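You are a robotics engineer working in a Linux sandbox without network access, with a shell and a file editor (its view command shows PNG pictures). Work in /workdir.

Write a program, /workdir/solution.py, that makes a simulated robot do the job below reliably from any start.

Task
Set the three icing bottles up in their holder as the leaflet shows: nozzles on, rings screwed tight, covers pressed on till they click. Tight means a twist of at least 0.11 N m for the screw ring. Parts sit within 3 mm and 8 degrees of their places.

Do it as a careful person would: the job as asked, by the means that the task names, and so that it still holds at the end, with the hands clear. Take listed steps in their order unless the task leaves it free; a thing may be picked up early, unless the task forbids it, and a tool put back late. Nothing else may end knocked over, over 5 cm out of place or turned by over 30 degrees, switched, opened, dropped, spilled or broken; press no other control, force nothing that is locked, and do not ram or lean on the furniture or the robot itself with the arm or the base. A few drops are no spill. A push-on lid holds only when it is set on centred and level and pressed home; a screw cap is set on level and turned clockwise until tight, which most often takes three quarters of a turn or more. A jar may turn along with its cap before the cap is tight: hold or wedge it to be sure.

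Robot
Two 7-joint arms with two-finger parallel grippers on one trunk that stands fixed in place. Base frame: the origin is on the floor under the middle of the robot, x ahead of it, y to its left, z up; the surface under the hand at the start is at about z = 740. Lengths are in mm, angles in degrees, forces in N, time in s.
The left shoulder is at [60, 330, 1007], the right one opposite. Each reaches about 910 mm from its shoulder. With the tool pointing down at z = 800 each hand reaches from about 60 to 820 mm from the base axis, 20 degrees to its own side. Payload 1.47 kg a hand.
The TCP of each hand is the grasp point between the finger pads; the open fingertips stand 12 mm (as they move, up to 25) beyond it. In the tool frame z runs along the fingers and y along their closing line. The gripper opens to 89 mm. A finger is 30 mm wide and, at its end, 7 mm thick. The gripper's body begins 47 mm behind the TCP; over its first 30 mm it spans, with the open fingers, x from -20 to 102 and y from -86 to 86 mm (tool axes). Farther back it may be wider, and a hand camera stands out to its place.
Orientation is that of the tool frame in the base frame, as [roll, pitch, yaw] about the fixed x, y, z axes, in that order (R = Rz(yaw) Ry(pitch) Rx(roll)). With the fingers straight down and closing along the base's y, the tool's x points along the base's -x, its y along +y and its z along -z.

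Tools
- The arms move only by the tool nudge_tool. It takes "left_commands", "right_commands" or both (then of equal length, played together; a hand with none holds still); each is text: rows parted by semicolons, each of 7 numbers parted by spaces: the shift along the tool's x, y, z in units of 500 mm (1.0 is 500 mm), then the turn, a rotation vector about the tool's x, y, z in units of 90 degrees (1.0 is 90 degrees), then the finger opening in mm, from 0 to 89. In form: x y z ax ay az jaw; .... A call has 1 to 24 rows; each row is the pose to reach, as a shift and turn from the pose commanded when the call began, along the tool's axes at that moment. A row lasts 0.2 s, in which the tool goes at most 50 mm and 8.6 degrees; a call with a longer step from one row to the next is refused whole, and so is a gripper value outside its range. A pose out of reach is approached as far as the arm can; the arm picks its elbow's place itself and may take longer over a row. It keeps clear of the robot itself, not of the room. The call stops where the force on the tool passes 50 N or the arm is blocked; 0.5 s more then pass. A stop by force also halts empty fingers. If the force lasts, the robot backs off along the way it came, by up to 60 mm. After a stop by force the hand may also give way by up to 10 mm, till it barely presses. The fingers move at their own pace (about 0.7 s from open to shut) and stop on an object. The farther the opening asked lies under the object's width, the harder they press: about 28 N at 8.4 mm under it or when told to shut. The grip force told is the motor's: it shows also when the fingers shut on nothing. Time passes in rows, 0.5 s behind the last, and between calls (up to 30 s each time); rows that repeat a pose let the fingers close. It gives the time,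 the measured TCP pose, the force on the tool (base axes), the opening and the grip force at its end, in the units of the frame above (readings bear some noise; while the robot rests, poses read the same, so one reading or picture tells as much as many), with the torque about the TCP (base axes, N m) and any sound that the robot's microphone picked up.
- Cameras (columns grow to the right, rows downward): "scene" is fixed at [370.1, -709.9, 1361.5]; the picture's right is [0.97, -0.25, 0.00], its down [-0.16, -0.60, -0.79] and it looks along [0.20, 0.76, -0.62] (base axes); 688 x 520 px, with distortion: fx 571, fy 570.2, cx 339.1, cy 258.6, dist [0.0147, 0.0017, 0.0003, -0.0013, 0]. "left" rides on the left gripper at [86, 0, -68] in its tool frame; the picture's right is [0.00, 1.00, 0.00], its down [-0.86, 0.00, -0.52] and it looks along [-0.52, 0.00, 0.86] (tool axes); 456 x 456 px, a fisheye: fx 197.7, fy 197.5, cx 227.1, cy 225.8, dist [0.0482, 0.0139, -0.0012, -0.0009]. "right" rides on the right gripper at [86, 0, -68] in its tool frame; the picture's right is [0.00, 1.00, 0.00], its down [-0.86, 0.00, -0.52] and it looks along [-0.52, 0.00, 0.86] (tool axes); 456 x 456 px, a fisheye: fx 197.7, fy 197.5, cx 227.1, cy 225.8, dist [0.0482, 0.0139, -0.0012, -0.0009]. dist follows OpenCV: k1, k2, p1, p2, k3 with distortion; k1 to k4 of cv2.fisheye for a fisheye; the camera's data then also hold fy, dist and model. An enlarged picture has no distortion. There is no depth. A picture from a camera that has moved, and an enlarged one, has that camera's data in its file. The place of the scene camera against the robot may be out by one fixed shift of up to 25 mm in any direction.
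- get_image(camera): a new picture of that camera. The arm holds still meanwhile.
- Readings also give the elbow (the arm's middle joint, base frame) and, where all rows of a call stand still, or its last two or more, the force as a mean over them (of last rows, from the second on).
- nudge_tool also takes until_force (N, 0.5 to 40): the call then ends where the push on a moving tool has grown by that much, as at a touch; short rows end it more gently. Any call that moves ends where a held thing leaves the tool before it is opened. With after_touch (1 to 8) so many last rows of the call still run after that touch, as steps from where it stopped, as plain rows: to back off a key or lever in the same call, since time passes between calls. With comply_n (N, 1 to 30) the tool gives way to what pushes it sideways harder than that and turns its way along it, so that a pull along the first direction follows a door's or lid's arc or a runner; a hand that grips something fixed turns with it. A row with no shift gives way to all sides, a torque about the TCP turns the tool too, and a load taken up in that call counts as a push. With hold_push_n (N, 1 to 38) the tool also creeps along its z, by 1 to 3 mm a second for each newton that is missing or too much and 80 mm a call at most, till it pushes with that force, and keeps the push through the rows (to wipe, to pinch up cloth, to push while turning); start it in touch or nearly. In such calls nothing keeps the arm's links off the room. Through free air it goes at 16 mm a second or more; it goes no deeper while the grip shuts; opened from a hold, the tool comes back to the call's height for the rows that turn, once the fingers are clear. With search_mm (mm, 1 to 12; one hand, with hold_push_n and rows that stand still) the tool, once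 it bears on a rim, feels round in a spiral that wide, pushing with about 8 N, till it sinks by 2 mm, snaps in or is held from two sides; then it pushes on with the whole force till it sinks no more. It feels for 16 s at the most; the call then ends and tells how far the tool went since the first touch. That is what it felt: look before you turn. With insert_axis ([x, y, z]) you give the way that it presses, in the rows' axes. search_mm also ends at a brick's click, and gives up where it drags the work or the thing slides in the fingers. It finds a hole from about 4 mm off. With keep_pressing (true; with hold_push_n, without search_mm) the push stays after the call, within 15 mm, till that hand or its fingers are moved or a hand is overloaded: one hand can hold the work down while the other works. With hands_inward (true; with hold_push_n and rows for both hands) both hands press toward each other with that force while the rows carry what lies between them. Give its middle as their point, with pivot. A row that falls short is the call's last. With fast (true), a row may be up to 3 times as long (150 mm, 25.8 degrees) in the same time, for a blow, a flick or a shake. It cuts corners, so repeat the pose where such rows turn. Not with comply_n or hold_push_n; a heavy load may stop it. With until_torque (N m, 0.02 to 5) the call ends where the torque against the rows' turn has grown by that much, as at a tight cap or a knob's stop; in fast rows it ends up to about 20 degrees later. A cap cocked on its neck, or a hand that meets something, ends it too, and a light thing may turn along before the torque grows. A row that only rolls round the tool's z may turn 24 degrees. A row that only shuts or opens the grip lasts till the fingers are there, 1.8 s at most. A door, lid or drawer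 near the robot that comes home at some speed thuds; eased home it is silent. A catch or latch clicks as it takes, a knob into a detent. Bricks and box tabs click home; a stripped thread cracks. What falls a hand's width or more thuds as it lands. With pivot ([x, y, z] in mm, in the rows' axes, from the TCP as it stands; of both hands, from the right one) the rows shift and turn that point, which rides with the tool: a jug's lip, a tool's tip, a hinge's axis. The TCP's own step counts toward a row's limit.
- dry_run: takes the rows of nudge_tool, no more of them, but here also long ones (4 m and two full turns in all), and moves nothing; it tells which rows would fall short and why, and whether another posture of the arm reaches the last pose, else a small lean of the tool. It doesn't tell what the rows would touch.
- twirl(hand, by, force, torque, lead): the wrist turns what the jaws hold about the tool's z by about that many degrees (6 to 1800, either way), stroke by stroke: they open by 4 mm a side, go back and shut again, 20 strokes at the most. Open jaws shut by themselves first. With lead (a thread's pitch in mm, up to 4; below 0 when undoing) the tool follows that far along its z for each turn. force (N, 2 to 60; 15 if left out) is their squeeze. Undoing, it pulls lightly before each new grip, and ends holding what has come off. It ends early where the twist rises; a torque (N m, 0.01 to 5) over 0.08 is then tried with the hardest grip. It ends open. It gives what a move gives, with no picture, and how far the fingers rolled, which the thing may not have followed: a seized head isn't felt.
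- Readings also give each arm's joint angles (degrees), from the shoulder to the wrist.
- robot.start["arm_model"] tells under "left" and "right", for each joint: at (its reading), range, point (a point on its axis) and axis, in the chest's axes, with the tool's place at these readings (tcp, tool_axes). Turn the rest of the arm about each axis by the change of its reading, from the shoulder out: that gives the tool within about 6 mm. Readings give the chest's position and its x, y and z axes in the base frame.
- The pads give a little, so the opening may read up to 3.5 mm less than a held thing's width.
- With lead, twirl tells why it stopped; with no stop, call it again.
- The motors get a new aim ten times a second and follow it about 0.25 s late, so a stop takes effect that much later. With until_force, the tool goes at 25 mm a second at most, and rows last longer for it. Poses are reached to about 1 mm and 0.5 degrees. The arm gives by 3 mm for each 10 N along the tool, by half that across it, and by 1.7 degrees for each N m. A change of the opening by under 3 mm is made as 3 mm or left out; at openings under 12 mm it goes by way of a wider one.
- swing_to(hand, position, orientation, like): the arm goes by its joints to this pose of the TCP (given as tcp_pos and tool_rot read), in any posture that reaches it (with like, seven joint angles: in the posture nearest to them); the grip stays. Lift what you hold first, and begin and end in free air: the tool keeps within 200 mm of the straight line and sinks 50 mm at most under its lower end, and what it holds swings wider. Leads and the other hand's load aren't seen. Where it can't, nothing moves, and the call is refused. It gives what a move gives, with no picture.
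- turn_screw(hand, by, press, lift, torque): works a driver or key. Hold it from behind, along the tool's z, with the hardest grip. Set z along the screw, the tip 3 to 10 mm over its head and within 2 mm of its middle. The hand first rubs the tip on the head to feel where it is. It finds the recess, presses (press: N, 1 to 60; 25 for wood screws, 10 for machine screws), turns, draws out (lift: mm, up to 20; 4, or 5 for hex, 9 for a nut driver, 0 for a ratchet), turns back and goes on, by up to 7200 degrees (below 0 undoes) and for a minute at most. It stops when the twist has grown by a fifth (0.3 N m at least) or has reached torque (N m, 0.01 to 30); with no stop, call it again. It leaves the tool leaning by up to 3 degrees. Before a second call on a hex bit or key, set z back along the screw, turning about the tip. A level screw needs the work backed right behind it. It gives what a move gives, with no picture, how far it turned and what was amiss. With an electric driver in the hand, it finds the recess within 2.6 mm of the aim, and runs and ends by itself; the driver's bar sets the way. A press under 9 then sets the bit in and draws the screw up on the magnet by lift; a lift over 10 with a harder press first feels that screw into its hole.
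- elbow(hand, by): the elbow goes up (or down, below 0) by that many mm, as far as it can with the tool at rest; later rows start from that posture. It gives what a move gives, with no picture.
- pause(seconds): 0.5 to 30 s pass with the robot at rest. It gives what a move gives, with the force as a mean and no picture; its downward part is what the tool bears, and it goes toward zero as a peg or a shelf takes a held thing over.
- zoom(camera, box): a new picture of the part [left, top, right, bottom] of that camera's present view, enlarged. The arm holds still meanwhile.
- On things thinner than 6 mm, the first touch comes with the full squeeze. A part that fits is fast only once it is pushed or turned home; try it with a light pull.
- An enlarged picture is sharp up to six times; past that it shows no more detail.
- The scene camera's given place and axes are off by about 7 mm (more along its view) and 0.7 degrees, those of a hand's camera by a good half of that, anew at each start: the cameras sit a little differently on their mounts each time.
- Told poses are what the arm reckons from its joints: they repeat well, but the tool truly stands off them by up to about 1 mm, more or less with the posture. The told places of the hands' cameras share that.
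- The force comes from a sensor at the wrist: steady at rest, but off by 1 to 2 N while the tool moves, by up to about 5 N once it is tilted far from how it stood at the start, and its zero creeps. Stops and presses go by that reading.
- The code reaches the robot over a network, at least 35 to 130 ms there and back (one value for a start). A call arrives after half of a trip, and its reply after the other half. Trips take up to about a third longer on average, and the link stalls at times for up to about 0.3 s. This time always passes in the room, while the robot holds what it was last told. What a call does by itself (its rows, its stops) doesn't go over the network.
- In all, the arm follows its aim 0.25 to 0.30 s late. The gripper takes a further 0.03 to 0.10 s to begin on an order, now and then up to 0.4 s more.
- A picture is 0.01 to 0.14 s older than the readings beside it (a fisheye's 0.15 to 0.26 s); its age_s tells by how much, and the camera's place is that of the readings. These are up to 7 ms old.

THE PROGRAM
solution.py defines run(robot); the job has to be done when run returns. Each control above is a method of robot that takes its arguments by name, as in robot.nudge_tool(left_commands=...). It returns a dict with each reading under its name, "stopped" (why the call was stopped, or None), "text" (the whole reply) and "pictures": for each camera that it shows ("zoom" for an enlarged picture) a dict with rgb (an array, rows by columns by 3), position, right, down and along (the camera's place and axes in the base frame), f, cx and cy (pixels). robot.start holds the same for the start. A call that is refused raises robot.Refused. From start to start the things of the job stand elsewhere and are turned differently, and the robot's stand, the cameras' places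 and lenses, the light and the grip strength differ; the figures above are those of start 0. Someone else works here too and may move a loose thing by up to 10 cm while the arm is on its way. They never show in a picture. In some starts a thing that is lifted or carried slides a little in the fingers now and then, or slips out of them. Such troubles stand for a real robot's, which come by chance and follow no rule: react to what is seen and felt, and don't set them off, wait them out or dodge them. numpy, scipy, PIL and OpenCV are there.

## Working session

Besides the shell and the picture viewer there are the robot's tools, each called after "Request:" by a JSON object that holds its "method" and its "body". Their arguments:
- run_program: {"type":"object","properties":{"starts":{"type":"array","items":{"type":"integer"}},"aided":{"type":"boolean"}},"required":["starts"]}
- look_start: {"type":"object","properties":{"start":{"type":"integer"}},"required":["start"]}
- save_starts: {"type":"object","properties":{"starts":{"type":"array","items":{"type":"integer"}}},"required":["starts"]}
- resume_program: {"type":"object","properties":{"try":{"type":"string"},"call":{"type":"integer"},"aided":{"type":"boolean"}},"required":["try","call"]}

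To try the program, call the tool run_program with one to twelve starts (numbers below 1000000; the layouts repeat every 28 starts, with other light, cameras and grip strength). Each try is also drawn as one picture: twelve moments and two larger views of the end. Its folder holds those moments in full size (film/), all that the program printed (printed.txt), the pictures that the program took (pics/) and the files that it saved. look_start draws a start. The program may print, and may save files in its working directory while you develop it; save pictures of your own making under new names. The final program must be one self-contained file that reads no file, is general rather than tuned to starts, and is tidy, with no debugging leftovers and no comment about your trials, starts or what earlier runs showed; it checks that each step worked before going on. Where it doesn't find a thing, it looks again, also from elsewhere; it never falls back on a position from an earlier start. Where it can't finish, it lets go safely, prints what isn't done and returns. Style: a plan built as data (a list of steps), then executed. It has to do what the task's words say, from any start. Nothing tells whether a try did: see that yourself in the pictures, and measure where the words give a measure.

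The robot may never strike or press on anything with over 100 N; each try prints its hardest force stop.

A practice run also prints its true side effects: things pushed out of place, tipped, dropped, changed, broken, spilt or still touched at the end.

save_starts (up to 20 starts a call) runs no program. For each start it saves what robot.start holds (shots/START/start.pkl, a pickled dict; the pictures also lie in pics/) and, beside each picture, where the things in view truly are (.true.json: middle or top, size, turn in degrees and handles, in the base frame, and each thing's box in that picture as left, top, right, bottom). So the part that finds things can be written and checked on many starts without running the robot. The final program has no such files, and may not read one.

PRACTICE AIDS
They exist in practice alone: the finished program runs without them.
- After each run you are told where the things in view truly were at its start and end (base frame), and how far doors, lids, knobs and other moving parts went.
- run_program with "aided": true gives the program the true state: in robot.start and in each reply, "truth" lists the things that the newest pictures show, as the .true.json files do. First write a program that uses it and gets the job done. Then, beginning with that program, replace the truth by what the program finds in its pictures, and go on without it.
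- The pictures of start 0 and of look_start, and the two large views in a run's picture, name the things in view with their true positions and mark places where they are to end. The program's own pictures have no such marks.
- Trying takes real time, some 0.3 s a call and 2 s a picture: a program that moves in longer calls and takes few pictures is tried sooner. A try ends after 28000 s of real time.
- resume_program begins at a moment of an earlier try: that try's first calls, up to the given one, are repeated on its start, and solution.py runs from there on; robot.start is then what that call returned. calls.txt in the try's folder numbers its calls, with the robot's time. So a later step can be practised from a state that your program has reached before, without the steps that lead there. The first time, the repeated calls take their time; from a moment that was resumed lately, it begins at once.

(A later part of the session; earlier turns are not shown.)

Request:
{"method": "run_program", "body": {"starts": [145,146,147,148,149,150,151,152,153,154,155,156]}}

```text
start 145: the program ran to its end; ended at 755 s after 475 calls; force stops 0; side effects: none; picture: runs/034_start145/film.png
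truly, at the start (base frame, mm): bottle holder middle [474.0, 21.0, 755.0], turned -44.0 degrees; icing bottle middle [663.0, 151.0, 791.0], turned 102.0 degrees; round nozzle middle [705.0, 231.0, 758.0], turned 75.0 degrees; icing bottle middle [723.0, -124.0, 791.0], turned -59.0 degrees; star nozzle middle [784.0, -24.0, 759.0], turned -24.0 degrees; icing bottle middle [601.0, 250.0, 791.0], turned 160.0 degrees; grass nozzle middle [531.0, 279.0, 756.0], turned -83.0 degrees; screw ring middle [399.0, -189.0, 753.0], turned 47.0 degrees; nozzle cover middle [495.0, -139.0, 756.0], turned 161.0 degrees; screw ring middle [575.0, -193.0, 753.0], turned -36.0 degrees; nozzle cover middle [708.0, 44.0, 756.0], turned -24.0 degrees; screw ring middle [709.0, -197.0, 753.0], turned -95.0 degrees; nozzle cover middle [817.0, -192.0, 756.0], turned 62.0 degrees; stitch wheel middle [618.0, -328.0, 763.0], turned -90.0 degrees; edge wheel middle [618.0, -412.0, 763.0], turned -90.0 degrees; wavy wheel middle [708.0, -328.0, 763.0], turned -90.0 degrees
truly, at the end (base frame, mm): bottle holder middle [475.0, 22.0, 755.0], turned -44.0 degrees; icing bottle middle [413.0, 81.0, 797.0], turned -53.0 degrees; round nozzle middle [413.0, 80.0, 856.0], turned -114.0 degrees; icing bottle middle [475.0, 22.0, 797.0], turned 123.0 degrees; star nozzle middle [475.0, 22.0, 857.0], turned -125.0 degrees; icing bottle middle [536.0, -37.0, 797.0], turned -45.0 degrees; grass nozzle middle [535.0, -36.0, 854.0], turned 132.0 degrees; screw ring middle [413.0, 81.0, 836.0], turned -79.0 degrees; nozzle cover middle [413.0, 81.0, 864.0], turned -127.0 degrees; screw ring middle [475.0, 22.0, 836.0], turned 86.0 degrees; nozzle cover middle [475.0, 22.0, 864.0], turned 18.0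 degrees; screw ring middle [536.0, -37.0, 836.0], turned -30.0 degrees; nozzle cover middle [536.0, -37.0, 864.0], turned 80.0 degrees; folded blue t-shirt middle [638.0, 471.0, 771.0], turned -89.0 degrees; edge wheel middle [618.0, -412.0, 763.0], turned -90.0 degrees
All done.

start 146: the program ran to its end; ended at 709 s after 445 calls; force stops 0; side effects: none; picture: runs/034_start146/film.png
truly, at the start (base frame, mm): bottle holder middle [590.0, -51.0, 755.0], turned -92.0 degrees; icing bottle middle [454.0, 137.0, 791.0], turned -78.0 degrees; round nozzle middle [418.0, 58.0, 758.0], turned -87.0 degrees; icing bottle middle [689.0, 215.0, 791.0], turned -40.0 degrees; star nozzle middle [364.0, 167.0, 759.0], turned 27.0 degrees; icing bottle middle [541.0, 172.0, 791.0], turned 35.0 degrees; grass nozzle middle [620.0, 153.0, 756.0], turned -89.0 degrees; screw ring middle [417.0, -32.0, 753.0], turned 173.0 degrees; nozzle cover middle [701.0, -28.0, 756.0], turned -5.0 degrees; screw ring middle [488.0, -44.0, 753.0], turned 103.0 degrees; nozzle cover middle [652.0, -251.0, 756.0], turned 126.0 degrees; screw ring middle [393.0, -205.0, 753.0], turned -44.0 degrees; nozzle cover middle [718.0, -176.0, 756.0], turned 36.0 degrees; stitch wheel middle [518.0, -378.0, 763.0], turned -90.0 degrees; folded blue t-shirt middle [538.0, 421.0, 771.0], turned -89.0 degrees; folded blue t-shirt middle [548.0, 425.0, 750.0], turned -91.0 degrees
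truly, at the end (base frame, mm): bottle holder middle [592.0, -50.0, 755.0], turned -92.0 degrees; icing bottle middle [596.0, 35.0, 797.0], turned 91.0 degrees; round nozzle middle [596.0, 35.0, 856.0], turned 98.0 degrees; icing bottle middle [593.0, -50.0, 797.0], turned 164.0 degrees; star nozzle middle [592.0, -50.0, 857.0], turned -84.0 degrees; icing bottle middle [589.0, -135.0, 797.0], turned -136.0 degrees; grass nozzle middle [589.0, -136.0, 854.0], turned 84.0 degrees; screw ring middle [596.0, 35.0, 836.0], turned -63.0 degrees; nozzle cover middle [596.0, 35.0, 864.0], turned 132.0 degrees; screw ring middle [593.0, -50.0, 836.0], turned -99.0 degrees; nozzle cover middle [593.0, -50.0, 864.0], turned 170.0 degrees; screw ring middle [589.0, -135.0, 836.0], turned -169.0 degrees; nozzle cover middle [589.0, -135.0, 864.0], turned 154.0 degrees; edge wheel middle [518.0, -462.0, 763.0], turned -90.0 degrees; folded blue t-shirt middle [538.0, 421.0, 771.0], turned -89.0 degrees; stitch wheel middle [518.0, -378.0, 763.0], turned -90.0 degrees
All done.

start 147: the program ran to its end; ended at 685 s after 477 calls; force stops 0; side effects: none; picture: runs/034_start147/film.png
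truly, at the start (base frame, mm): bottle holder middle [519.0, 165.0, 755.0], turned 8.0 degrees; icing bottle middle [395.0, -25.0, 791.0], turned -96.0 degrees; round nozzle middle [573.0, 268.0, 758.0], turned -97.0 degrees; icing bottle middle [741.0, 273.0, 791.0], turned 58.0 degrees; star nozzle middle [777.0, -92.0, 759.0], turned 127.0 degrees; icing bottle middle [339.0, 213.0, 791.0], turned -117.0 degrees; grass nozzle middle [721.0, 92.0, 756.0], turned -150.0 degrees; screw ring middle [664.0, 7.0, 753.0], turned 137.0 degrees; nozzle cover middle [585.0, -7.0, 756.0], turned 30.0 degrees; screw ring middle [474.0, 39.0, 753.0], turned -92.0 degrees; nozzle cover middle [420.0, -172.0, 756.0], turned 51.0 degrees; screw ring middle [646.0, -127.0, 753.0], turned -78.0 degrees; nozzle cover middle [506.0, -128.0, 756.0], turned -39.0 degrees; stitch wheel middle [568.0, -328.0, 763.0], turned -90.0 degrees; folded blue t-shirt middle [588.0, 471.0, 771.0], turned -89.0 degrees
truly, at the end (base frame, mm): bottle holder middle [519.0, 167.0, 755.0], turned 9.0 degrees; icing bottle middle [434.0, 155.0, 797.0], turned 143.0 degrees; round nozzle middle [434.0, 155.0, 856.0], turned 154.0 degrees; icing bottle middle [518.0, 167.0, 797.0], turned -140.0 degrees; star nozzle middle [518.0, 167.0, 857.0], turned -22.0 degrees; icing bottle middle [602.0, 180.0, 797.0], turned 118.0 degrees; grass nozzle middle [602.0, 180.0, 854.0], turned 73.0 degrees; screw ring middle [434.0, 155.0, 836.0], turned 2.0 degrees; nozzle cover middle [434.0, 155.0, 864.0], turned -122.0 degrees; screw ring middle [518.0, 167.0, 836.0], turned 160.0 degrees; nozzle cover middle [518.0, 167.0, 864.0], turned -81.0 degrees; screw ring middle [602.0, 180.0, 836.0], turned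 157.0 degrees; nozzle cover middle [602.0, 180.0, 864.0], turned -81.0 degrees; folded blue t-shirt middle [588.0, 471.0, 771.0], turned -89.0 degrees; edge wheel middle [568.0, -412.0, 763.0], turned -90.0 degrees; folded blue t-shirt middle [598.0, 475.0, 750.0], turned -91.0 degrees
mount red cover: the green cover is not where it was
All done.

start 148: the program ran to its end; ended at 712 s after 493 calls; force stops 0; side effects: none; picture: runs/034_start148/film.png
truly, at the start (base frame, mm): bottle holder middle [674.0, -96.0, 755.0], turned -90.0 degrees; icing bottle middle [497.0, 68.0, 791.0], turned -135.0 degrees; round nozzle middle [788.0, 159.0, 758.0], turned 137.0 degrees; icing bottle middle [689.0, 149.0, 791.0], turned 67.0 degrees; star nozzle middle [591.0, -14.0, 759.0], turned 152.0 degrees; icing bottle middle [612.0, 116.0, 791.0], turned 73.0 degrees; grass nozzle middle [428.0, 63.0, 756.0], turned 149.0 degrees; screw ring middle [533.0, -77.0, 753.0], turned 101.0 degrees; nozzle cover middle [458.0, -336.0, 756.0], turned 90.0 degrees; screw ring middle [772.0, -14.0, 753.0], turned 175.0 degrees; nozzle cover middle [447.0, -46.0, 756.0], turned 56.0 degrees; screw ring middle [425.0, -123.0, 753.0], turned 132.0 degrees; nozzle cover middle [511.0, -176.0, 756.0], turned -155.0 degrees; stitch wheel middle [568.0, -428.0, 763.0], turned -90.0 degrees; wavy wheel middle [658.0, -428.0, 763.0], turned -90.0 degrees; stitch wheel middle [748.0, -428.0, 763.0], turned -90.0 degrees
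truly, at the end (base frame, mm): bottle holder middle [674.0, -96.0, 755.0], turned -90.0 degrees; icing bottle middle [675.0, -10.0, 797.0], turned 139.0 degrees; round nozzle middle [674.0, -11.0, 856.0], turned 5.0 degrees; icing bottle middle [674.0, -95.0, 797.0], turned 179.0 degrees; star nozzle middle [675.0, -95.0, 857.0], turned -126.0 degrees; icing bottle middle [674.0, -180.0, 797.0], turned -76.0 degrees; grass nozzle middle [674.0, -180.0, 854.0], turned -11.0 degrees; screw ring middle [675.0, -10.0, 836.0], turned 59.0 degrees; nozzle cover middle [675.0, -10.0, 864.0], turned 143.0 degrees; screw ring middle [674.0, -95.0, 836.0], turned -27.0 degrees; nozzle cover middle [674.0, -95.0, 864.0], turned -180.0 degrees; screw ring middle [674.0, -180.0, 836.0], turned -32.0 degrees; nozzle cover middle [674.0, -180.0, 864.0], turned -176.0 degrees; edge wheel middle [568.0, -512.0, 763.0], turned -90.0 degrees; stitch wheel middle [568.0, -428.0, 763.0], turned -90.0 degrees; folded blue t-shirt middle [588.0, 371.0, 771.0], turned -89.0 degrees
All done.

start 149: the program ran to its end; ended at 2446 s after 1271 calls; force stops 0; side effects: none; picture: runs/034_start149/film.png
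truly, at the start (base frame, mm): bottle holder middle [482.0, 51.0, 755.0], turned 160.0 degrees; icing bottle middle [751.0, -26.0, 791.0], turned -76.0 degrees; round nozzle middle [661.0, -214.0, 758.0], turned -141.0 degrees; icing bottle middle [763.0, 56.0, 791.0], turned 144.0 degrees; star nozzle middle [660.0, 41.0, 759.0], turned 134.0 degrees; icing bottle middle [665.0, 120.0, 791.0], turned -166.0 degrees; grass nozzle middle [512.0, 182.0, 756.0], turned -4.0 degrees; screw ring middle [524.0, -316.0, 753.0], turned 109.0 degrees; nozzle cover middle [699.0, -307.0, 756.0], turned 176.0 degrees; screw ring middle [556.0, -199.0, 753.0], turned 101.0 degrees; nozzle cover middle [682.0, -128.0, 756.0], turned -4.0 degrees; screw ring middle [444.0, -206.0, 753.0], turned -56.0 degrees; nozzle cover middle [599.0, -118.0, 756.0], turned -28.0 degrees; folded blue t-shirt middle [588.0, 371.0, 771.0], turned -89.0 degrees; folded blue t-shirt middle [598.0, 375.0, 750.0], turned -91.0 degrees; stitch wheel middle [568.0, -428.0, 763.0], turned -90.0 degrees
truly, at the end (base frame, mm): bottle holder middle [483.0, 51.0, 755.0], turned 160.0 degrees; icing bottle middle [563.0, 23.0, 797.0], turned 66.0 degrees; round nozzle middle [563.0, 23.0, 856.0], turned -14.0 degrees; icing bottle middle [483.0, 52.0, 797.0], turned -142.0 degrees; star nozzle middle [460.0, -66.0, 749.0], turned -84.0 degrees; icing bottle middle [403.0, 79.0, 797.0], turned 82.0 degrees; grass nozzle middle [403.0, 79.0, 854.0], turned -146.0 degrees; screw ring middle [563.0, 23.0, 836.0], turned -169.0 degrees; nozzle cover middle [563.0, 23.0, 864.0], turned 127.0 degrees; screw ring middle [483.0, 52.0, 835.0], turned 1.0 degrees; nozzle cover middle [682.0, -128.0, 756.0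], turned -4.0 degrees; screw ring middle [403.0, 79.0, 836.0], turned 117.0 degrees; nozzle cover middle [403.0, 79.0, 864.0], turned -172.0 degrees; edge wheel middle [568.0, -512.0, 763.0], turned -90.0 degrees; stitch wheel middle [568.0, -428.0, 763.0], turned -90.0 degrees; folded blue t-shirt middle [588.0, 371.0, 771.0], turned -89.0 degrees
mount blue ring: the blue ring is not in the fingers as it should be
mount blue star: the star nozzle does not go into its seat
mount blue star: the star nozzle does not go into its seat
mount blue star: the star nozzle does not go into its seat
mount blue star: the star nozzle does not go into its seat
mount blue star: the star nozzle does not go into its seat
mount blue star: the blue bottle is not where it was
mount blue star: the blue bottle is not where it was
mount blue star: the star nozzle does not go into its seat
mount blue star: the star nozzle does not go into its seat
mount blue star: the star nozzle does not go into its seat
mount blue star: the blue bottle is not where it was
mount red cover: the red cover can't be put down from this grip
Not done: mount blue star, mount blue ring, screw blue ring, mount blue cover, press blue cover

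start 150: the program ran to its end; ended at 847 s after 597 calls; force stops 0; side effects: none; picture: runs/034_start150/film.png
truly, at the start (base frame, mm): bottle holder middle [657.0, -23.0, 755.0], turned 96.0 degrees; icing bottle middle [648.0, 247.0, 791.0], turned 7.0 degrees; round nozzle middle [617.0, 154.0, 758.0], turned 159.0 degrees; icing bottle middle [516.0, 171.0, 791.0], turned 160.0 degrees; star nozzle middle [472.0, 55.0, 759.0], turned 65.0 degrees; icing bottle middle [703.0, 174.0, 791.0], turned 175.0 degrees; grass nozzle middle [568.0, 69.0, 756.0], turned -73.0 degrees; screw ring middle [541.0, -12.0, 753.0], turned 2.0 degrees; nozzle cover middle [467.0, -186.0, 756.0], turned 90.0 degrees; screw ring middle [653.0, -216.0, 753.0], turned 85.0 degrees; nozzle cover middle [469.0, -62.0, 756.0], turned -57.0 degrees; screw ring middle [755.0, 47.0, 753.0], turned -173.0 degrees; nozzle cover middle [778.0, -94.0, 756.0], turned 14.0 degrees; stitch wheel middle [568.0, -328.0, 763.0], turned -90.0 degrees; wavy wheel middle [658.0, -328.0, 763.0], turned -90.0 degrees; edge wheel middle [568.0, -412.0, 763.0], turned -90.0 degrees
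truly, at the end (base frame, mm): bottle holder middle [656.0, -23.0, 755.0], turned 97.0 degrees; icing bottle middle [667.0, -107.0, 797.0], turned 137.0 degrees; round nozzle middle [666.0, -108.0, 856.0], turned -124.0 degrees; icing bottle middle [657.0, -23.0, 797.0], turned 9.0 degrees; star nozzle middle [657.0, -23.0, 857.0], turned -72.0 degrees; icing bottle middle [647.0, 60.0, 797.0], turned -37.0 degrees; grass nozzle middle [646.0, 60.0, 854.0], turned 58.0 degrees; screw ring middle [667.0, -107.0, 836.0], turned 147.0 degrees; nozzle cover middle [667.0, -107.0, 864.0], turned -172.0 degrees; screw ring middle [657.0, -23.0, 836.0], turned -85.0 degrees; nozzle cover middle [657.0, -23.0, 864.0], turned -159.0 degrees; screw ring middle [647.0, 60.0, 836.0], turned 20.0 degrees; nozzle cover middle [647.0, 60.0, 864.0], turned 136.0 degrees; folded blue t-shirt middle [588.0, 471.0, 771.0], turned -89.0 degrees; edge wheel middle [568.0, -412.0, 763.0], turned -90.0 degrees; folded blue t-shirt middle [598.0, 475.0, 750.0], turned -91.0 degrees
mount red round: the round nozzle is not where it was
mount blue ring: the blue ring is not in the fingers as it should be
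All done.

start 151: the program ran to its end; ended at 706 s after 477 calls; force stops 0; side effects: none; picture: runs/034_start151/film.png
truly, at the start (base frame, mm): bottle holder middle [642.0, 19.0, 755.0], turned -84.0 degrees; icing bottle middle [747.0, -33.0, 791.0], turned -169.0 degrees; round nozzle middle [743.0, 125.0, 758.0], turned 155.0 degrees; icing bottle middle [674.0, 202.0, 791.0], turned -20.0 degrees; star nozzle middle [532.0, 259.0, 759.0], turned 117.0 degrees; icing bottle middle [473.0, 75.0, 791.0], turned -112.0 degrees; grass nozzle middle [551.0, 197.0, 756.0], turned 7.0 degrees; screw ring middle [765.0, -102.0, 753.0], turned 146.0 degrees; nozzle cover middle [498.0, -25.0, 756.0], turned 79.0 degrees; screw ring middle [547.0, 129.0, 753.0], turned -71.0 degrees; nozzle cover middle [425.0, -44.0, 756.0], turned 88.0 degrees; screw ring middle [724.0, -242.0, 753.0], turned 3.0 degrees; nozzle cover middle [531.0, -135.0, 756.0], turned 163.0 degrees; stitch wheel middle [568.0, -328.0, 763.0], turned -90.0 degrees
truly, at the end (base frame, mm): bottle holder middle [642.0, 19.0, 755.0], turned -86.0 degrees; icing bottle middle [637.0, 104.0, 797.0], turned 33.0 degrees; round nozzle middle [637.0, 104.0, 856.0], turned -18.0 degrees; icing bottle middle [641.0, 20.0, 797.0], turned -158.0 degrees; star nozzle middle [641.0, 19.0, 857.0], turned 8.0 degrees; icing bottle middle [648.0, -65.0, 797.0], turned 111.0 degrees; grass nozzle middle [648.0, -64.0, 854.0], turned -99.0 degrees; screw ring middle [637.0, 104.0, 836.0], turned -12.0 degrees; nozzle cover middle [637.0, 104.0, 864.0], turned 169.0 degrees; screw ring middle [641.0, 20.0, 836.0], turned 80.0 degrees; nozzle cover middle [641.0, 20.0,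 864.0], turned -175.0 degrees; screw ring middle [648.0, -65.0, 836.0], turned -148.0 degrees; nozzle cover middle [648.0, -65.0, 864.0], turned -147.0 degrees; folded blue t-shirt middle [588.0, 470.0, 771.0], turned -89.0 degrees; edge wheel middle [568.0, -412.0, 763.0], turned -90.0 degrees; folded blue t-shirt middle [598.0, 474.0, 750.0], turned -91.0 degrees
All done.

start 152: the program ran to its end; ended at 773 s after 522 calls; force stops 0; side effects: none; picture: runs/034_start152/film.png
truly, at the start (base frame, mm): bottle holder middle [638.0, -99.0, 755.0], turned -9.0 degrees; icing bottle middle [489.0, 15.0, 791.0], turned -95.0 degrees; round nozzle middle [434.0, 81.0, 758.0], turned -74.0 degrees; icing bottle middle [517.0, 87.0, 791.0], turned 37.0 degrees; star nozzle middle [407.0, -37.0, 759.0], turned 97.0 degrees; icing bottle middle [592.0, 145.0, 791.0], turned -159.0 degrees; grass nozzle middle [432.0, 26.0, 756.0], turned -8.0 degrees; screw ring middle [595.0, -262.0, 753.0], turned -25.0 degrees; nozzle cover middle [402.0, -337.0, 756.0], turned 170.0 degrees; screw ring middle [724.0, 69.0, 753.0], turned 112.0 degrees; nozzle cover middle [361.0, -204.0, 756.0], turned 43.0 degrees; screw ring middle [344.0, -18.0, 753.0], turned -58.0 degrees; nozzle cover middle [597.0, 33.0, 756.0], turned 135.0 degrees; stitch wheel middle [518.0, -378.0, 763.0], turned -90.0 degrees; wavy wheel middle [608.0, -378.0, 763.0], turned -90.0 degrees; folded blue t-shirt middle [538.0, 421.0, 771.0], turned -89.0 degrees
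truly, at the end (base frame, mm): bottle holder middle [637.0, -99.0, 755.0], turned -9.0 degrees; icing bottle middle [553.0, -88.0, 797.0], turned 75.0 degrees; round nozzle middle [553.0, -88.0, 856.0], turned 20.0 degrees; icing bottle middle [638.0, -100.0, 797.0], turned -155.0 degrees; star nozzle middle [638.0, -100.0, 857.0], turned -31.0 degrees; icing bottle middle [722.0, -112.0, 797.0], turned -20.0 degrees; grass nozzle middle [721.0, -112.0, 854.0], turned 148.0 degrees; screw ring middle [553.0, -88.0, 836.0], turned 161.0 degrees; nozzle cover middle [553.0, -88.0, 864.0], turned 132.0 degrees; screw ring middle [638.0, -100.0, 836.0], turned -52.0 degrees; nozzle cover middle [638.0, -100.0, 864.0], turned 71.0 degrees; screw ring middle [722.0, -112.0, 836.0], turned 112.0 degrees; nozzle cover middle [722.0, -112.0, 864.0], turned -107.0 degrees; edge wheel middle [518.0, -462.0, 763.0], turned -90.0 degrees; folded blue t-shirt middle [538.0, 421.0, 771.0], turned -89.0 degrees; stitch wheel middle [518.0, -378.0, 763.0], turned -90.0 degrees
mount red round: the round nozzle is not where it was
All done.

start 153: the program ran to its end; ended at 804 s after 527 calls; force stops 0; side effects: none; picture: runs/034_start153/film.png
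truly, at the start (base frame, mm): bottle holder middle [619.0, 107.0, 755.0], turned 92.0 degrees; icing bottle middle [462.0, 141.0, 791.0], turned -8.0 degrees; round nozzle middle [693.0, 168.0, 758.0], turned 87.0 degrees; icing bottle middle [464.0, 291.0, 791.0], turned 73.0 degrees; star nozzle middle [661.0, 287.0, 759.0], turned 4.0 degrees; icing bottle middle [381.0, 204.0, 791.0], turned 133.0 degrees; grass nozzle middle [579.0, -173.0, 756.0], turned -78.0 degrees; screw ring middle [473.0, -233.0, 753.0], turned 164.0 degrees; nozzle cover middle [721.0, 22.0, 756.0], turned 78.0 degrees; screw ring middle [664.0, -127.0, 753.0], turned -31.0 degrees; nozzle cover middle [699.0, -210.0, 756.0], turned 86.0 degrees; screw ring middle [392.0, -79.0, 753.0], turned 54.0 degrees; nozzle cover middle [524.0, 48.0, 756.0], turned -70.0 degrees; stitch wheel middle [518.0, -328.0, 763.0], turned -90.0 degrees; wavy wheel middle [608.0, -328.0, 763.0], turned -90.0 degrees; edge wheel middle [518.0, -412.0, 763.0], turned -90.0 degrees
truly, at the end (base frame, mm): bottle holder middle [621.0, 110.0, 755.0], turned 89.0 degrees; icing bottle middle [619.0, 25.0, 797.0], turned 175.0 degrees; round nozzle middle [619.0, 25.0, 856.0], turned -99.0 degrees; icing bottle middle [621.0, 109.0, 797.0], turned -115.0 degrees; star nozzle middle [620.0, 109.0, 857.0], turned -170.0 degrees; icing bottle middle [622.0, 194.0, 797.0], turned -54.0 degrees; grass nozzle middle [622.0, 193.0, 854.0], turned 137.0 degrees; screw ring middle [619.0, 25.0, 836.0], turned -51.0 degrees; nozzle cover middle [619.0, 25.0, 864.0], turned -157.0 degrees; screw ring middle [621.0, 109.0, 836.0], turned 111.0 degrees; nozzle cover middle [621.0, 109.0, 864.0], turned 170.0 degrees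; screw ring middle [622.0, 194.0, 836.0], turned -118.0 degrees; nozzle cover middle [622.0, 194.0, 864.0], turned 176.0 degrees; folded blue t-shirt middle [538.0, 471.0, 771.0], turned -89.0 degrees; edge wheel middle [518.0, -412.0, 763.0], turned -90.0 degrees; folded blue t-shirt middle [548.0, 475.0, 750.0], turned -91.0 degrees
mount red ring: the red ring is not in the fingers as it should be
All done.

start 154: the program ran to its end; ended at 848 s after 531 calls; force stops 0; side effects: none; picture: runs/034_start154/film.png
truly, at the start (base frame, mm): bottle holder middle [651.0, 50.0, 755.0], turned -89.0 degrees; icing bottle middle [765.0, 171.0, 791.0], turned 3.0 degrees; round nozzle middle [452.0, 68.0, 758.0], turned 147.0 degrees; icing bottle middle [543.0, 252.0, 791.0], turned 144.0 degrees; star nozzle middle [439.0, -25.0, 759.0], turned -163.0 degrees; icing bottle middle [681.0, 236.0, 791.0], turned -14.0 degrees; grass nozzle middle [539.0, -45.0, 756.0], turned -176.0 degrees; screw ring middle [534.0, 70.0, 753.0], turned -148.0 degrees; nozzle cover middle [401.0, -192.0, 756.0], turned -82.0 degrees; screw ring middle [498.0, -136.0, 753.0], turned 74.0 degrees; nozzle cover middle [783.0, -146.0, 756.0], turned 47.0 degrees; screw ring middle [343.0, -50.0, 753.0], turned 64.0 degrees; nozzle cover middle [745.0, -40.0, 756.0], turned 51.0 degrees; stitch wheel middle [568.0, -278.0, 763.0], turned -90.0 degrees; edge wheel middle [568.0, -362.0, 763.0], turned -90.0 degrees; wavy wheel middle [658.0, -278.0, 763.0], turned -90.0 degrees
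truly, at the end (base frame, mm): bottle holder middle [650.0, 49.0, 755.0], turned -89.0 degrees; icing bottle middle [649.0, 135.0, 797.0], turned 113.0 degrees; round nozzle middle [649.0, 135.0, 856.0], turned 2.0 degrees; icing bottle middle [650.0, 49.0, 797.0], turned 27.0 degrees; star nozzle middle [650.0, 50.0, 857.0], turned 35.0 degrees; icing bottle middle [652.0, -35.0, 797.0], turned 163.0 degrees; grass nozzle middle [652.0, -35.0, 854.0], turned 137.0 degrees; screw ring middle [649.0, 135.0, 836.0], turned 46.0 degrees; nozzle cover middle [649.0, 135.0, 864.0], turned 160.0 degrees; screw ring middle [650.0, 49.0, 836.0], turned -89.0 degrees; nozzle cover middle [650.0, 49.0, 864.0], turned -147.0 degrees; screw ring middle [652.0, -35.0, 836.0], turned -59.0 degrees; nozzle cover middle [652.0, -35.0, 864.0], turned -165.0 degrees; folded blue t-shirt middle [588.0, 521.0, 771.0], turned -89.0 degrees; folded blue t-shirt middle [598.0, 525.0, 750.0], turned -91.0 degrees; short dowel straw middle [550.0, -759.0, 789.0], turned 90.0 degrees
truly, parts that move: light switch rocker turns from -7 (shut) to 7 (open) degrees: 7 at the start, 7 to 7 on the way, 7 at the end
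All done.

start 155: the program ran to its end; ended at 739 s after 520 calls; force stops 0; side effects: none; picture: runs/034_start155/film.png
truly, at the start (base frame, mm): bottle holder middle [643.0, 68.0, 755.0], turned -95.0 degrees; icing bottle middle [775.0, 325.0, 791.0], turned -170.0 degrees; round nozzle middle [668.0, 321.0, 758.0], turned 83.0 degrees; icing bottle middle [528.0, -3.0, 791.0], turned -84.0 degrees; star nozzle middle [728.0, 9.0, 759.0], turned 22.0 degrees; icing bottle middle [632.0, 253.0, 791.0], turned -4.0 degrees; grass nozzle middle [759.0, 209.0, 756.0], turned 169.0 degrees; screw ring middle [579.0, -126.0, 753.0], turned 50.0 degrees; nozzle cover middle [437.0, -41.0, 756.0], turned -74.0 degrees; screw ring middle [387.0, -124.0, 753.0], turned 123.0 degrees; nozzle cover middle [721.0, -182.0, 756.0], turned 121.0 degrees; screw ring middle [564.0, 293.0, 753.0], turned 120.0 degrees; nozzle cover middle [750.0, -87.0, 756.0], turned -110.0 degrees; stitch wheel middle [568.0, -278.0, 763.0], turned -90.0 degrees; edge wheel middle [568.0, -362.0, 763.0], turned -90.0 degrees; wavy wheel middle [658.0, -278.0, 763.0], turned -90.0 degrees
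truly, at the end (base frame, mm): bottle holder middle [642.0, 68.0, 755.0], turned -94.0 degrees; icing bottle middle [650.0, 153.0, 797.0], turned 56.0 degrees; round nozzle middle [650.0, 153.0, 856.0], turned 68.0 degrees; icing bottle middle [643.0, 68.0, 797.0], turned 75.0 degrees; star nozzle middle [643.0, 69.0, 857.0], turned -101.0 degrees; icing bottle middle [635.0, -17.0, 797.0], turned 36.0 degrees; grass nozzle middle [635.0, -16.0, 854.0], turned -64.0 degrees; screw ring middle [650.0, 153.0, 836.0], turned -83.0 degrees; nozzle cover middle [650.0, 153.0, 864.0], turned 171.0 degrees; screw ring middle [643.0, 68.0, 836.0], turned -2.0 degrees; nozzle cover middle [643.0, 68.0, 864.0], turned 159.0 degrees; screw ring middle [635.0, -17.0, 836.0], turned -140.0 degrees; nozzle cover middle [635.0, -17.0, 864.0], turned 164.0 degrees; folded blue t-shirt middle [588.0, 521.0, 771.0], turned -89.0 degrees; folded blue t-shirt middle [598.0, 525.0, 750.0], turned -91.0 degrees; edge wheel middle [568.0, -362.0, 763.0], turned -90.0 degrees
mount green grass: the grass nozzle is not where it was
All done.

start 156: the program ran to its end; ended at 784 s after 531 calls; force stops 0; side effects: none; picture: runs/034_start156/film.png
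truly, at the start (base frame, mm): bottle holder middle [673.0, -74.0, 755.0], turned -93.0 degrees; icing bottle middle [655.0, 116.0, 791.0], turned 73.0 degrees; round nozzle middle [425.0, 164.0, 758.0], turned 82.0 degrees; icing bottle middle [557.0, -8.0, 791.0], turned 131.0 degrees; star nozzle middle [639.0, -239.0, 759.0], turned -103.0 degrees; icing bottle middle [740.0, 157.0, 791.0], turned 173.0 degrees; grass nozzle middle [430.0, 118.0, 756.0], turned 78.0 degrees; screw ring middle [769.0, 6.0, 753.0], turned 15.0 degrees; nozzle cover middle [444.0, -162.0, 756.0], turned -166.0 degrees; screw ring middle [356.0, -221.0, 753.0], turned 102.0 degrees; nozzle cover middle [500.0, -294.0, 756.0], turned -148.0 degrees; screw ring middle [505.0, -156.0, 753.0], turned -178.0 degrees; nozzle cover middle [501.0, -95.0, 756.0], turned -87.0 degrees; stitch wheel middle [568.0, -428.0, 763.0], turned -90.0 degrees; wavy wheel middle [658.0, -428.0, 763.0], turned -90.0 degrees; edge wheel middle [568.0, -512.0, 763.0], turned -90.0 degrees
truly, at the end (base frame, mm): bottle holder middle [673.0, -75.0, 755.0], turned -93.0 degrees; icing bottle middle [677.0, 10.0, 797.0], turned -122.0 degrees; round nozzle middle [677.0, 10.0, 856.0], turned -143.0 degrees; icing bottle middle [673.0, -75.0, 797.0], turned -115.0 degrees; star nozzle middle [673.0, -75.0, 857.0], turned -153.0 degrees; icing bottle middle [670.0, -159.0, 797.0], turned -26.0 degrees; grass nozzle middle [669.0, -159.0, 854.0], turned -46.0 degrees; screw ring middle [677.0, 10.0, 836.0], turned -166.0 degrees; nozzle cover middle [677.0, 10.0, 864.0], turned 159.0 degrees; screw ring middle [673.0, -75.0, 836.0], turned -129.0 degrees; nozzle cover middle [673.0, -75.0, 864.0],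 turned 100.0 degrees; screw ring middle [670.0, -159.0, 836.0], turned 58.0 degrees; nozzle cover middle [670.0, -159.0, 864.0], turned 173.0 degrees; edge wheel middle [568.0, -512.0, 763.0], turned -90.0 degrees; stitch wheel middle [568.0, -428.0, 763.0], turned -90.0 degrees; folded blue t-shirt middle [588.0, 370.0, 771.0], turned -89.0 degrees
truly, parts that move: light switch rocker turns from -7 (shut) to 7 (open) degrees: 7 at the start, 7 to 7 on the way, 7 at the end
mount blue cover: the blue cover is not where it was
All done.
```

```bash
cd /workdir; ls runs/034_start149 runs/034_start149/film | head -40; ls runs/034_start149/pics | wc -l; sed -n 1,5p runs/034_start149/calls.txt | cut -c1-300; grep -n "left the tool\|thud" runs/034_start149/calls.txt | cut -c1-250 | head
```

```text
runs/034_start149:
calls.txt
film
film.png
pics
printed.txt
solution.py

runs/034_start149/film:
00_0s.png
01_61s.png
02_115s.png
03_207s.png
04_326s.png
05_549s.png
06_820s.png
07_1018s.png
08_1264s.png
09_1643s.png
10_2063s.png
11_2446s.png
1022
1 3.7 s swing_to
2 4.9 s swing_to
3 5.0 s zoom
4 5.1 s zoom
5 7.1 s swing_to
```

View /workdir/runs/034_start149/film.png

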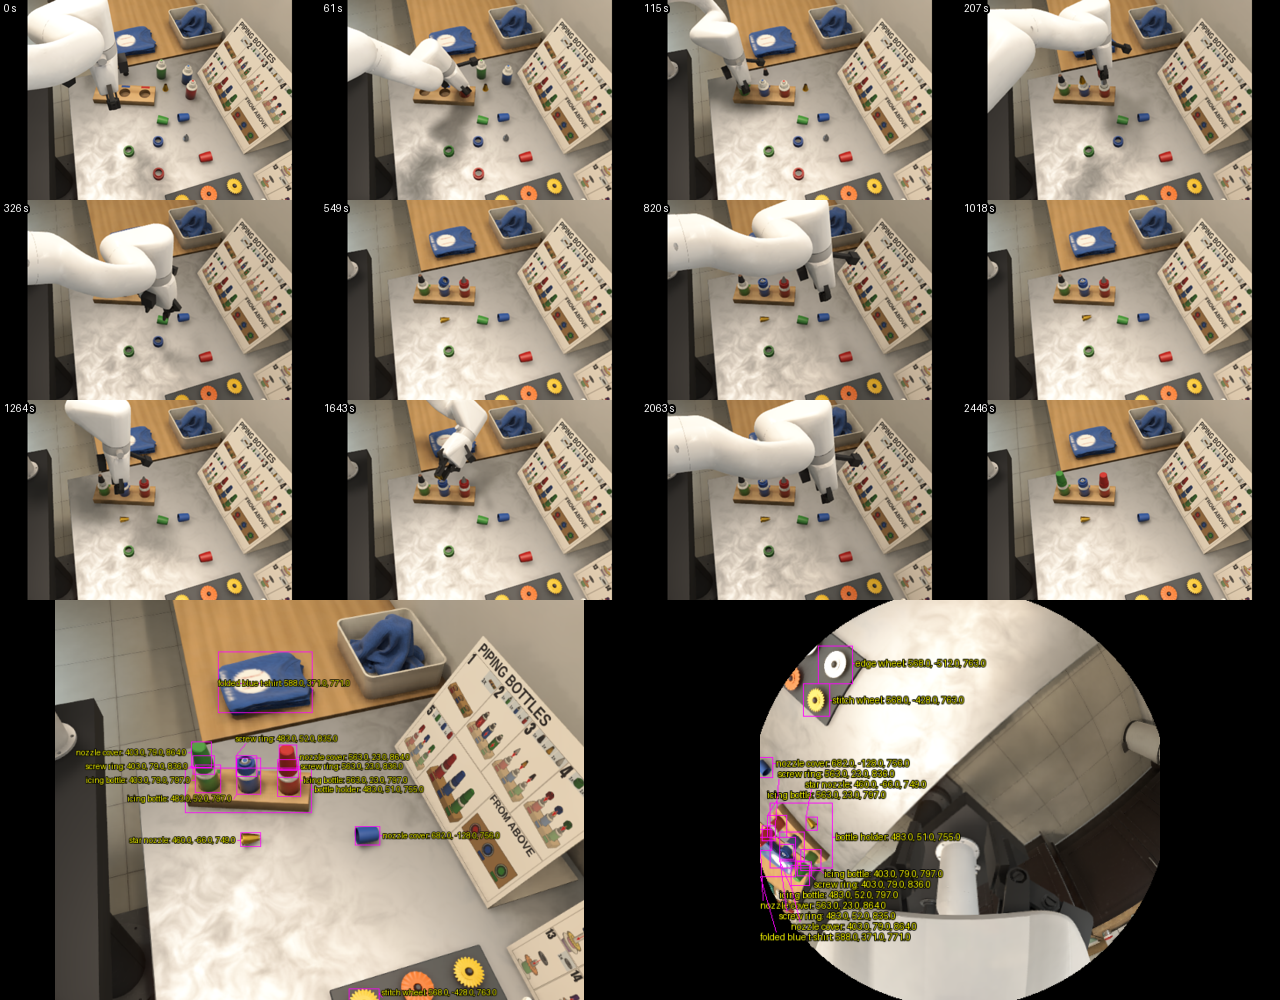

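```bash
cd /workdir && awk '$2>318 && $2<420' runs/034_start149/calls.txt | head -80; ls runs/034_start149/pics | sed -n 150,230p | tr '\n' ' '; cat dev/lastpics.py
```

```text
213 318.6 s nudge_tool
214 323.5 s swing_to
215 326.3 s swing_to
216 326.4 s zoom
217 328.2 s nudge_tool
218 328.2 s zoom
219 329.9 s nudge_tool
220 331.9 s nudge_tool
221 332.9 s nudge_tool
222 333.0 s zoom
223 333.9 s nudge_tool
224 337.1 s nudge_tool
225 338.1 s nudge_tool
226 339.5 s nudge_tool
227 343.8 s swing_to
228 343.8 s zoom
229 343.9 s zoom
230 344.0 s zoom
231 346.0 s swing_to
232 346.0 s zoom
233 346.1 s zoom
234 346.2 s zoom
235 350.2 s swing_to
236 350.2 s zoom
237 350.3 s zoom
238 350.4 s zoom
239 351.9 s swing_to
240 352.0 s zoom
241 352.1 s zoom
242 352.1 s zoom
243 354.4 s swing_to
244 358.1 s swing_to
245 358.1 s zoom
246 358.2 s zoom
247 358.3 s zoom
248 360.4 s swing_to
249 360.4 s zoom
250 360.5 s zoom
251 360.5 s zoom
252 364.5 s swing_to
253 364.6 s zoom
254 364.6 s zoom
255 364.7 s zoom
256 366.9 s swing_to
257 367.1 s zoom
258 367.3 s zoom
259 367.4 s zoom
260 399.1 s swing_to
261 399.2 s zoom
262 401.1 s nudge_tool
263 401.1 s zoom
264 402.9 s nudge_tool
265 405.1 s nudge_tool
266 406.3 s nudge_tool
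267 406.3 s zoom
268 407.2 s nudge_tool
269 412.7 s nudge_tool
270 413.5 s nudge_tool
271 414.4 s nudge_tool
272 414.5 s zoom
273 415.4 s nudge_tool
274 416.6 s nudge_tool
1093_zoom.png 1095_zoom.json 1095_zoom.png 1096_zoom.json 1096_zoom.png 1097_zoom.json 1097_zoom.png 1099_zoom.json 1099_zoom.png 109_zoom.json 109_zoom.png 1100_zoom.json 1100_zoom.png 1101_zoom.json 1101_zoom.png 1103_zoom.json 1103_zoom.png 1104_zoom.json 1104_zoom.png 1105_zoom.json 1105_zoom.png 1108_zoom.json 1108_zoom.png 1109_zoom.json 1109_zoom.png 1110_zoom.json 1110_zoom.png 1112_zoom.json 1112_zoom.png 1113_zoom.json 1113_zoom.png 1114_zoom.json 1114_zoom.png 1117_zoom.json 1117_zoom.png 1118_zoom.json 1118_zoom.png 1119_zoom.json 1119_zoom.png 1121_zoom.json 1121_zoom.png 1122_zoom.json 1122_zoom.png 1123_zoom.json 1123_zoom.png 1125_zoom.json 1125_zoom.png 1127_zoom.json 1127_zoom.png 1131_zoom.json 1131_zoom.png 1135_zoom.json 1135_zoom.png 1140_zoom.json 1140_zoom.png 1143_zoom.json 1143_zoom.png 115_zoom.json 115_zoom.png 1183_zoom.json 1183_zoom.png 1194_zoom.json 1194_zoom.png 1196_zoom.json 1196_zoom.png 119_zoom.json 119_zoom.png 1200_zoom.json 1200_zoom.png 1204_zoom.json 1204_zoom.png 1208_zoom.json 1208_zoom.png 1213_zoom.json 1213_zoom.png 1215_zoom.json 1215_zoom.png 1216_zoom.json 1216_zoom.png 1217_zoom.json 1217_zoom.png import sys,glob,cv2,numpy as np,re
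run=sys.argv[1]; rows=[]
for s in sys.argv[2:]:
    fs=sorted(glob.glob(f'/workdir/runs/{run}_start{s}/pics/*zoom.png'),key=lambda f:int(re.findall(r'(\d+)_zoom',f)[0]))
    t=[]
    for f in (fs[-1],fs[-4],fs[-13],fs[-16]):
        im=cv2.resize(cv2.imread(f),(340,340),interpolation=cv2.INTER_AREA); cv2.putText(im,s,(5,22),0,0.8,(0,255,255),2); t.append(im)
    rows.append(np.hstack(t))
cv2.imwrite('/tmp/m.png',np.vstack(rows))
```

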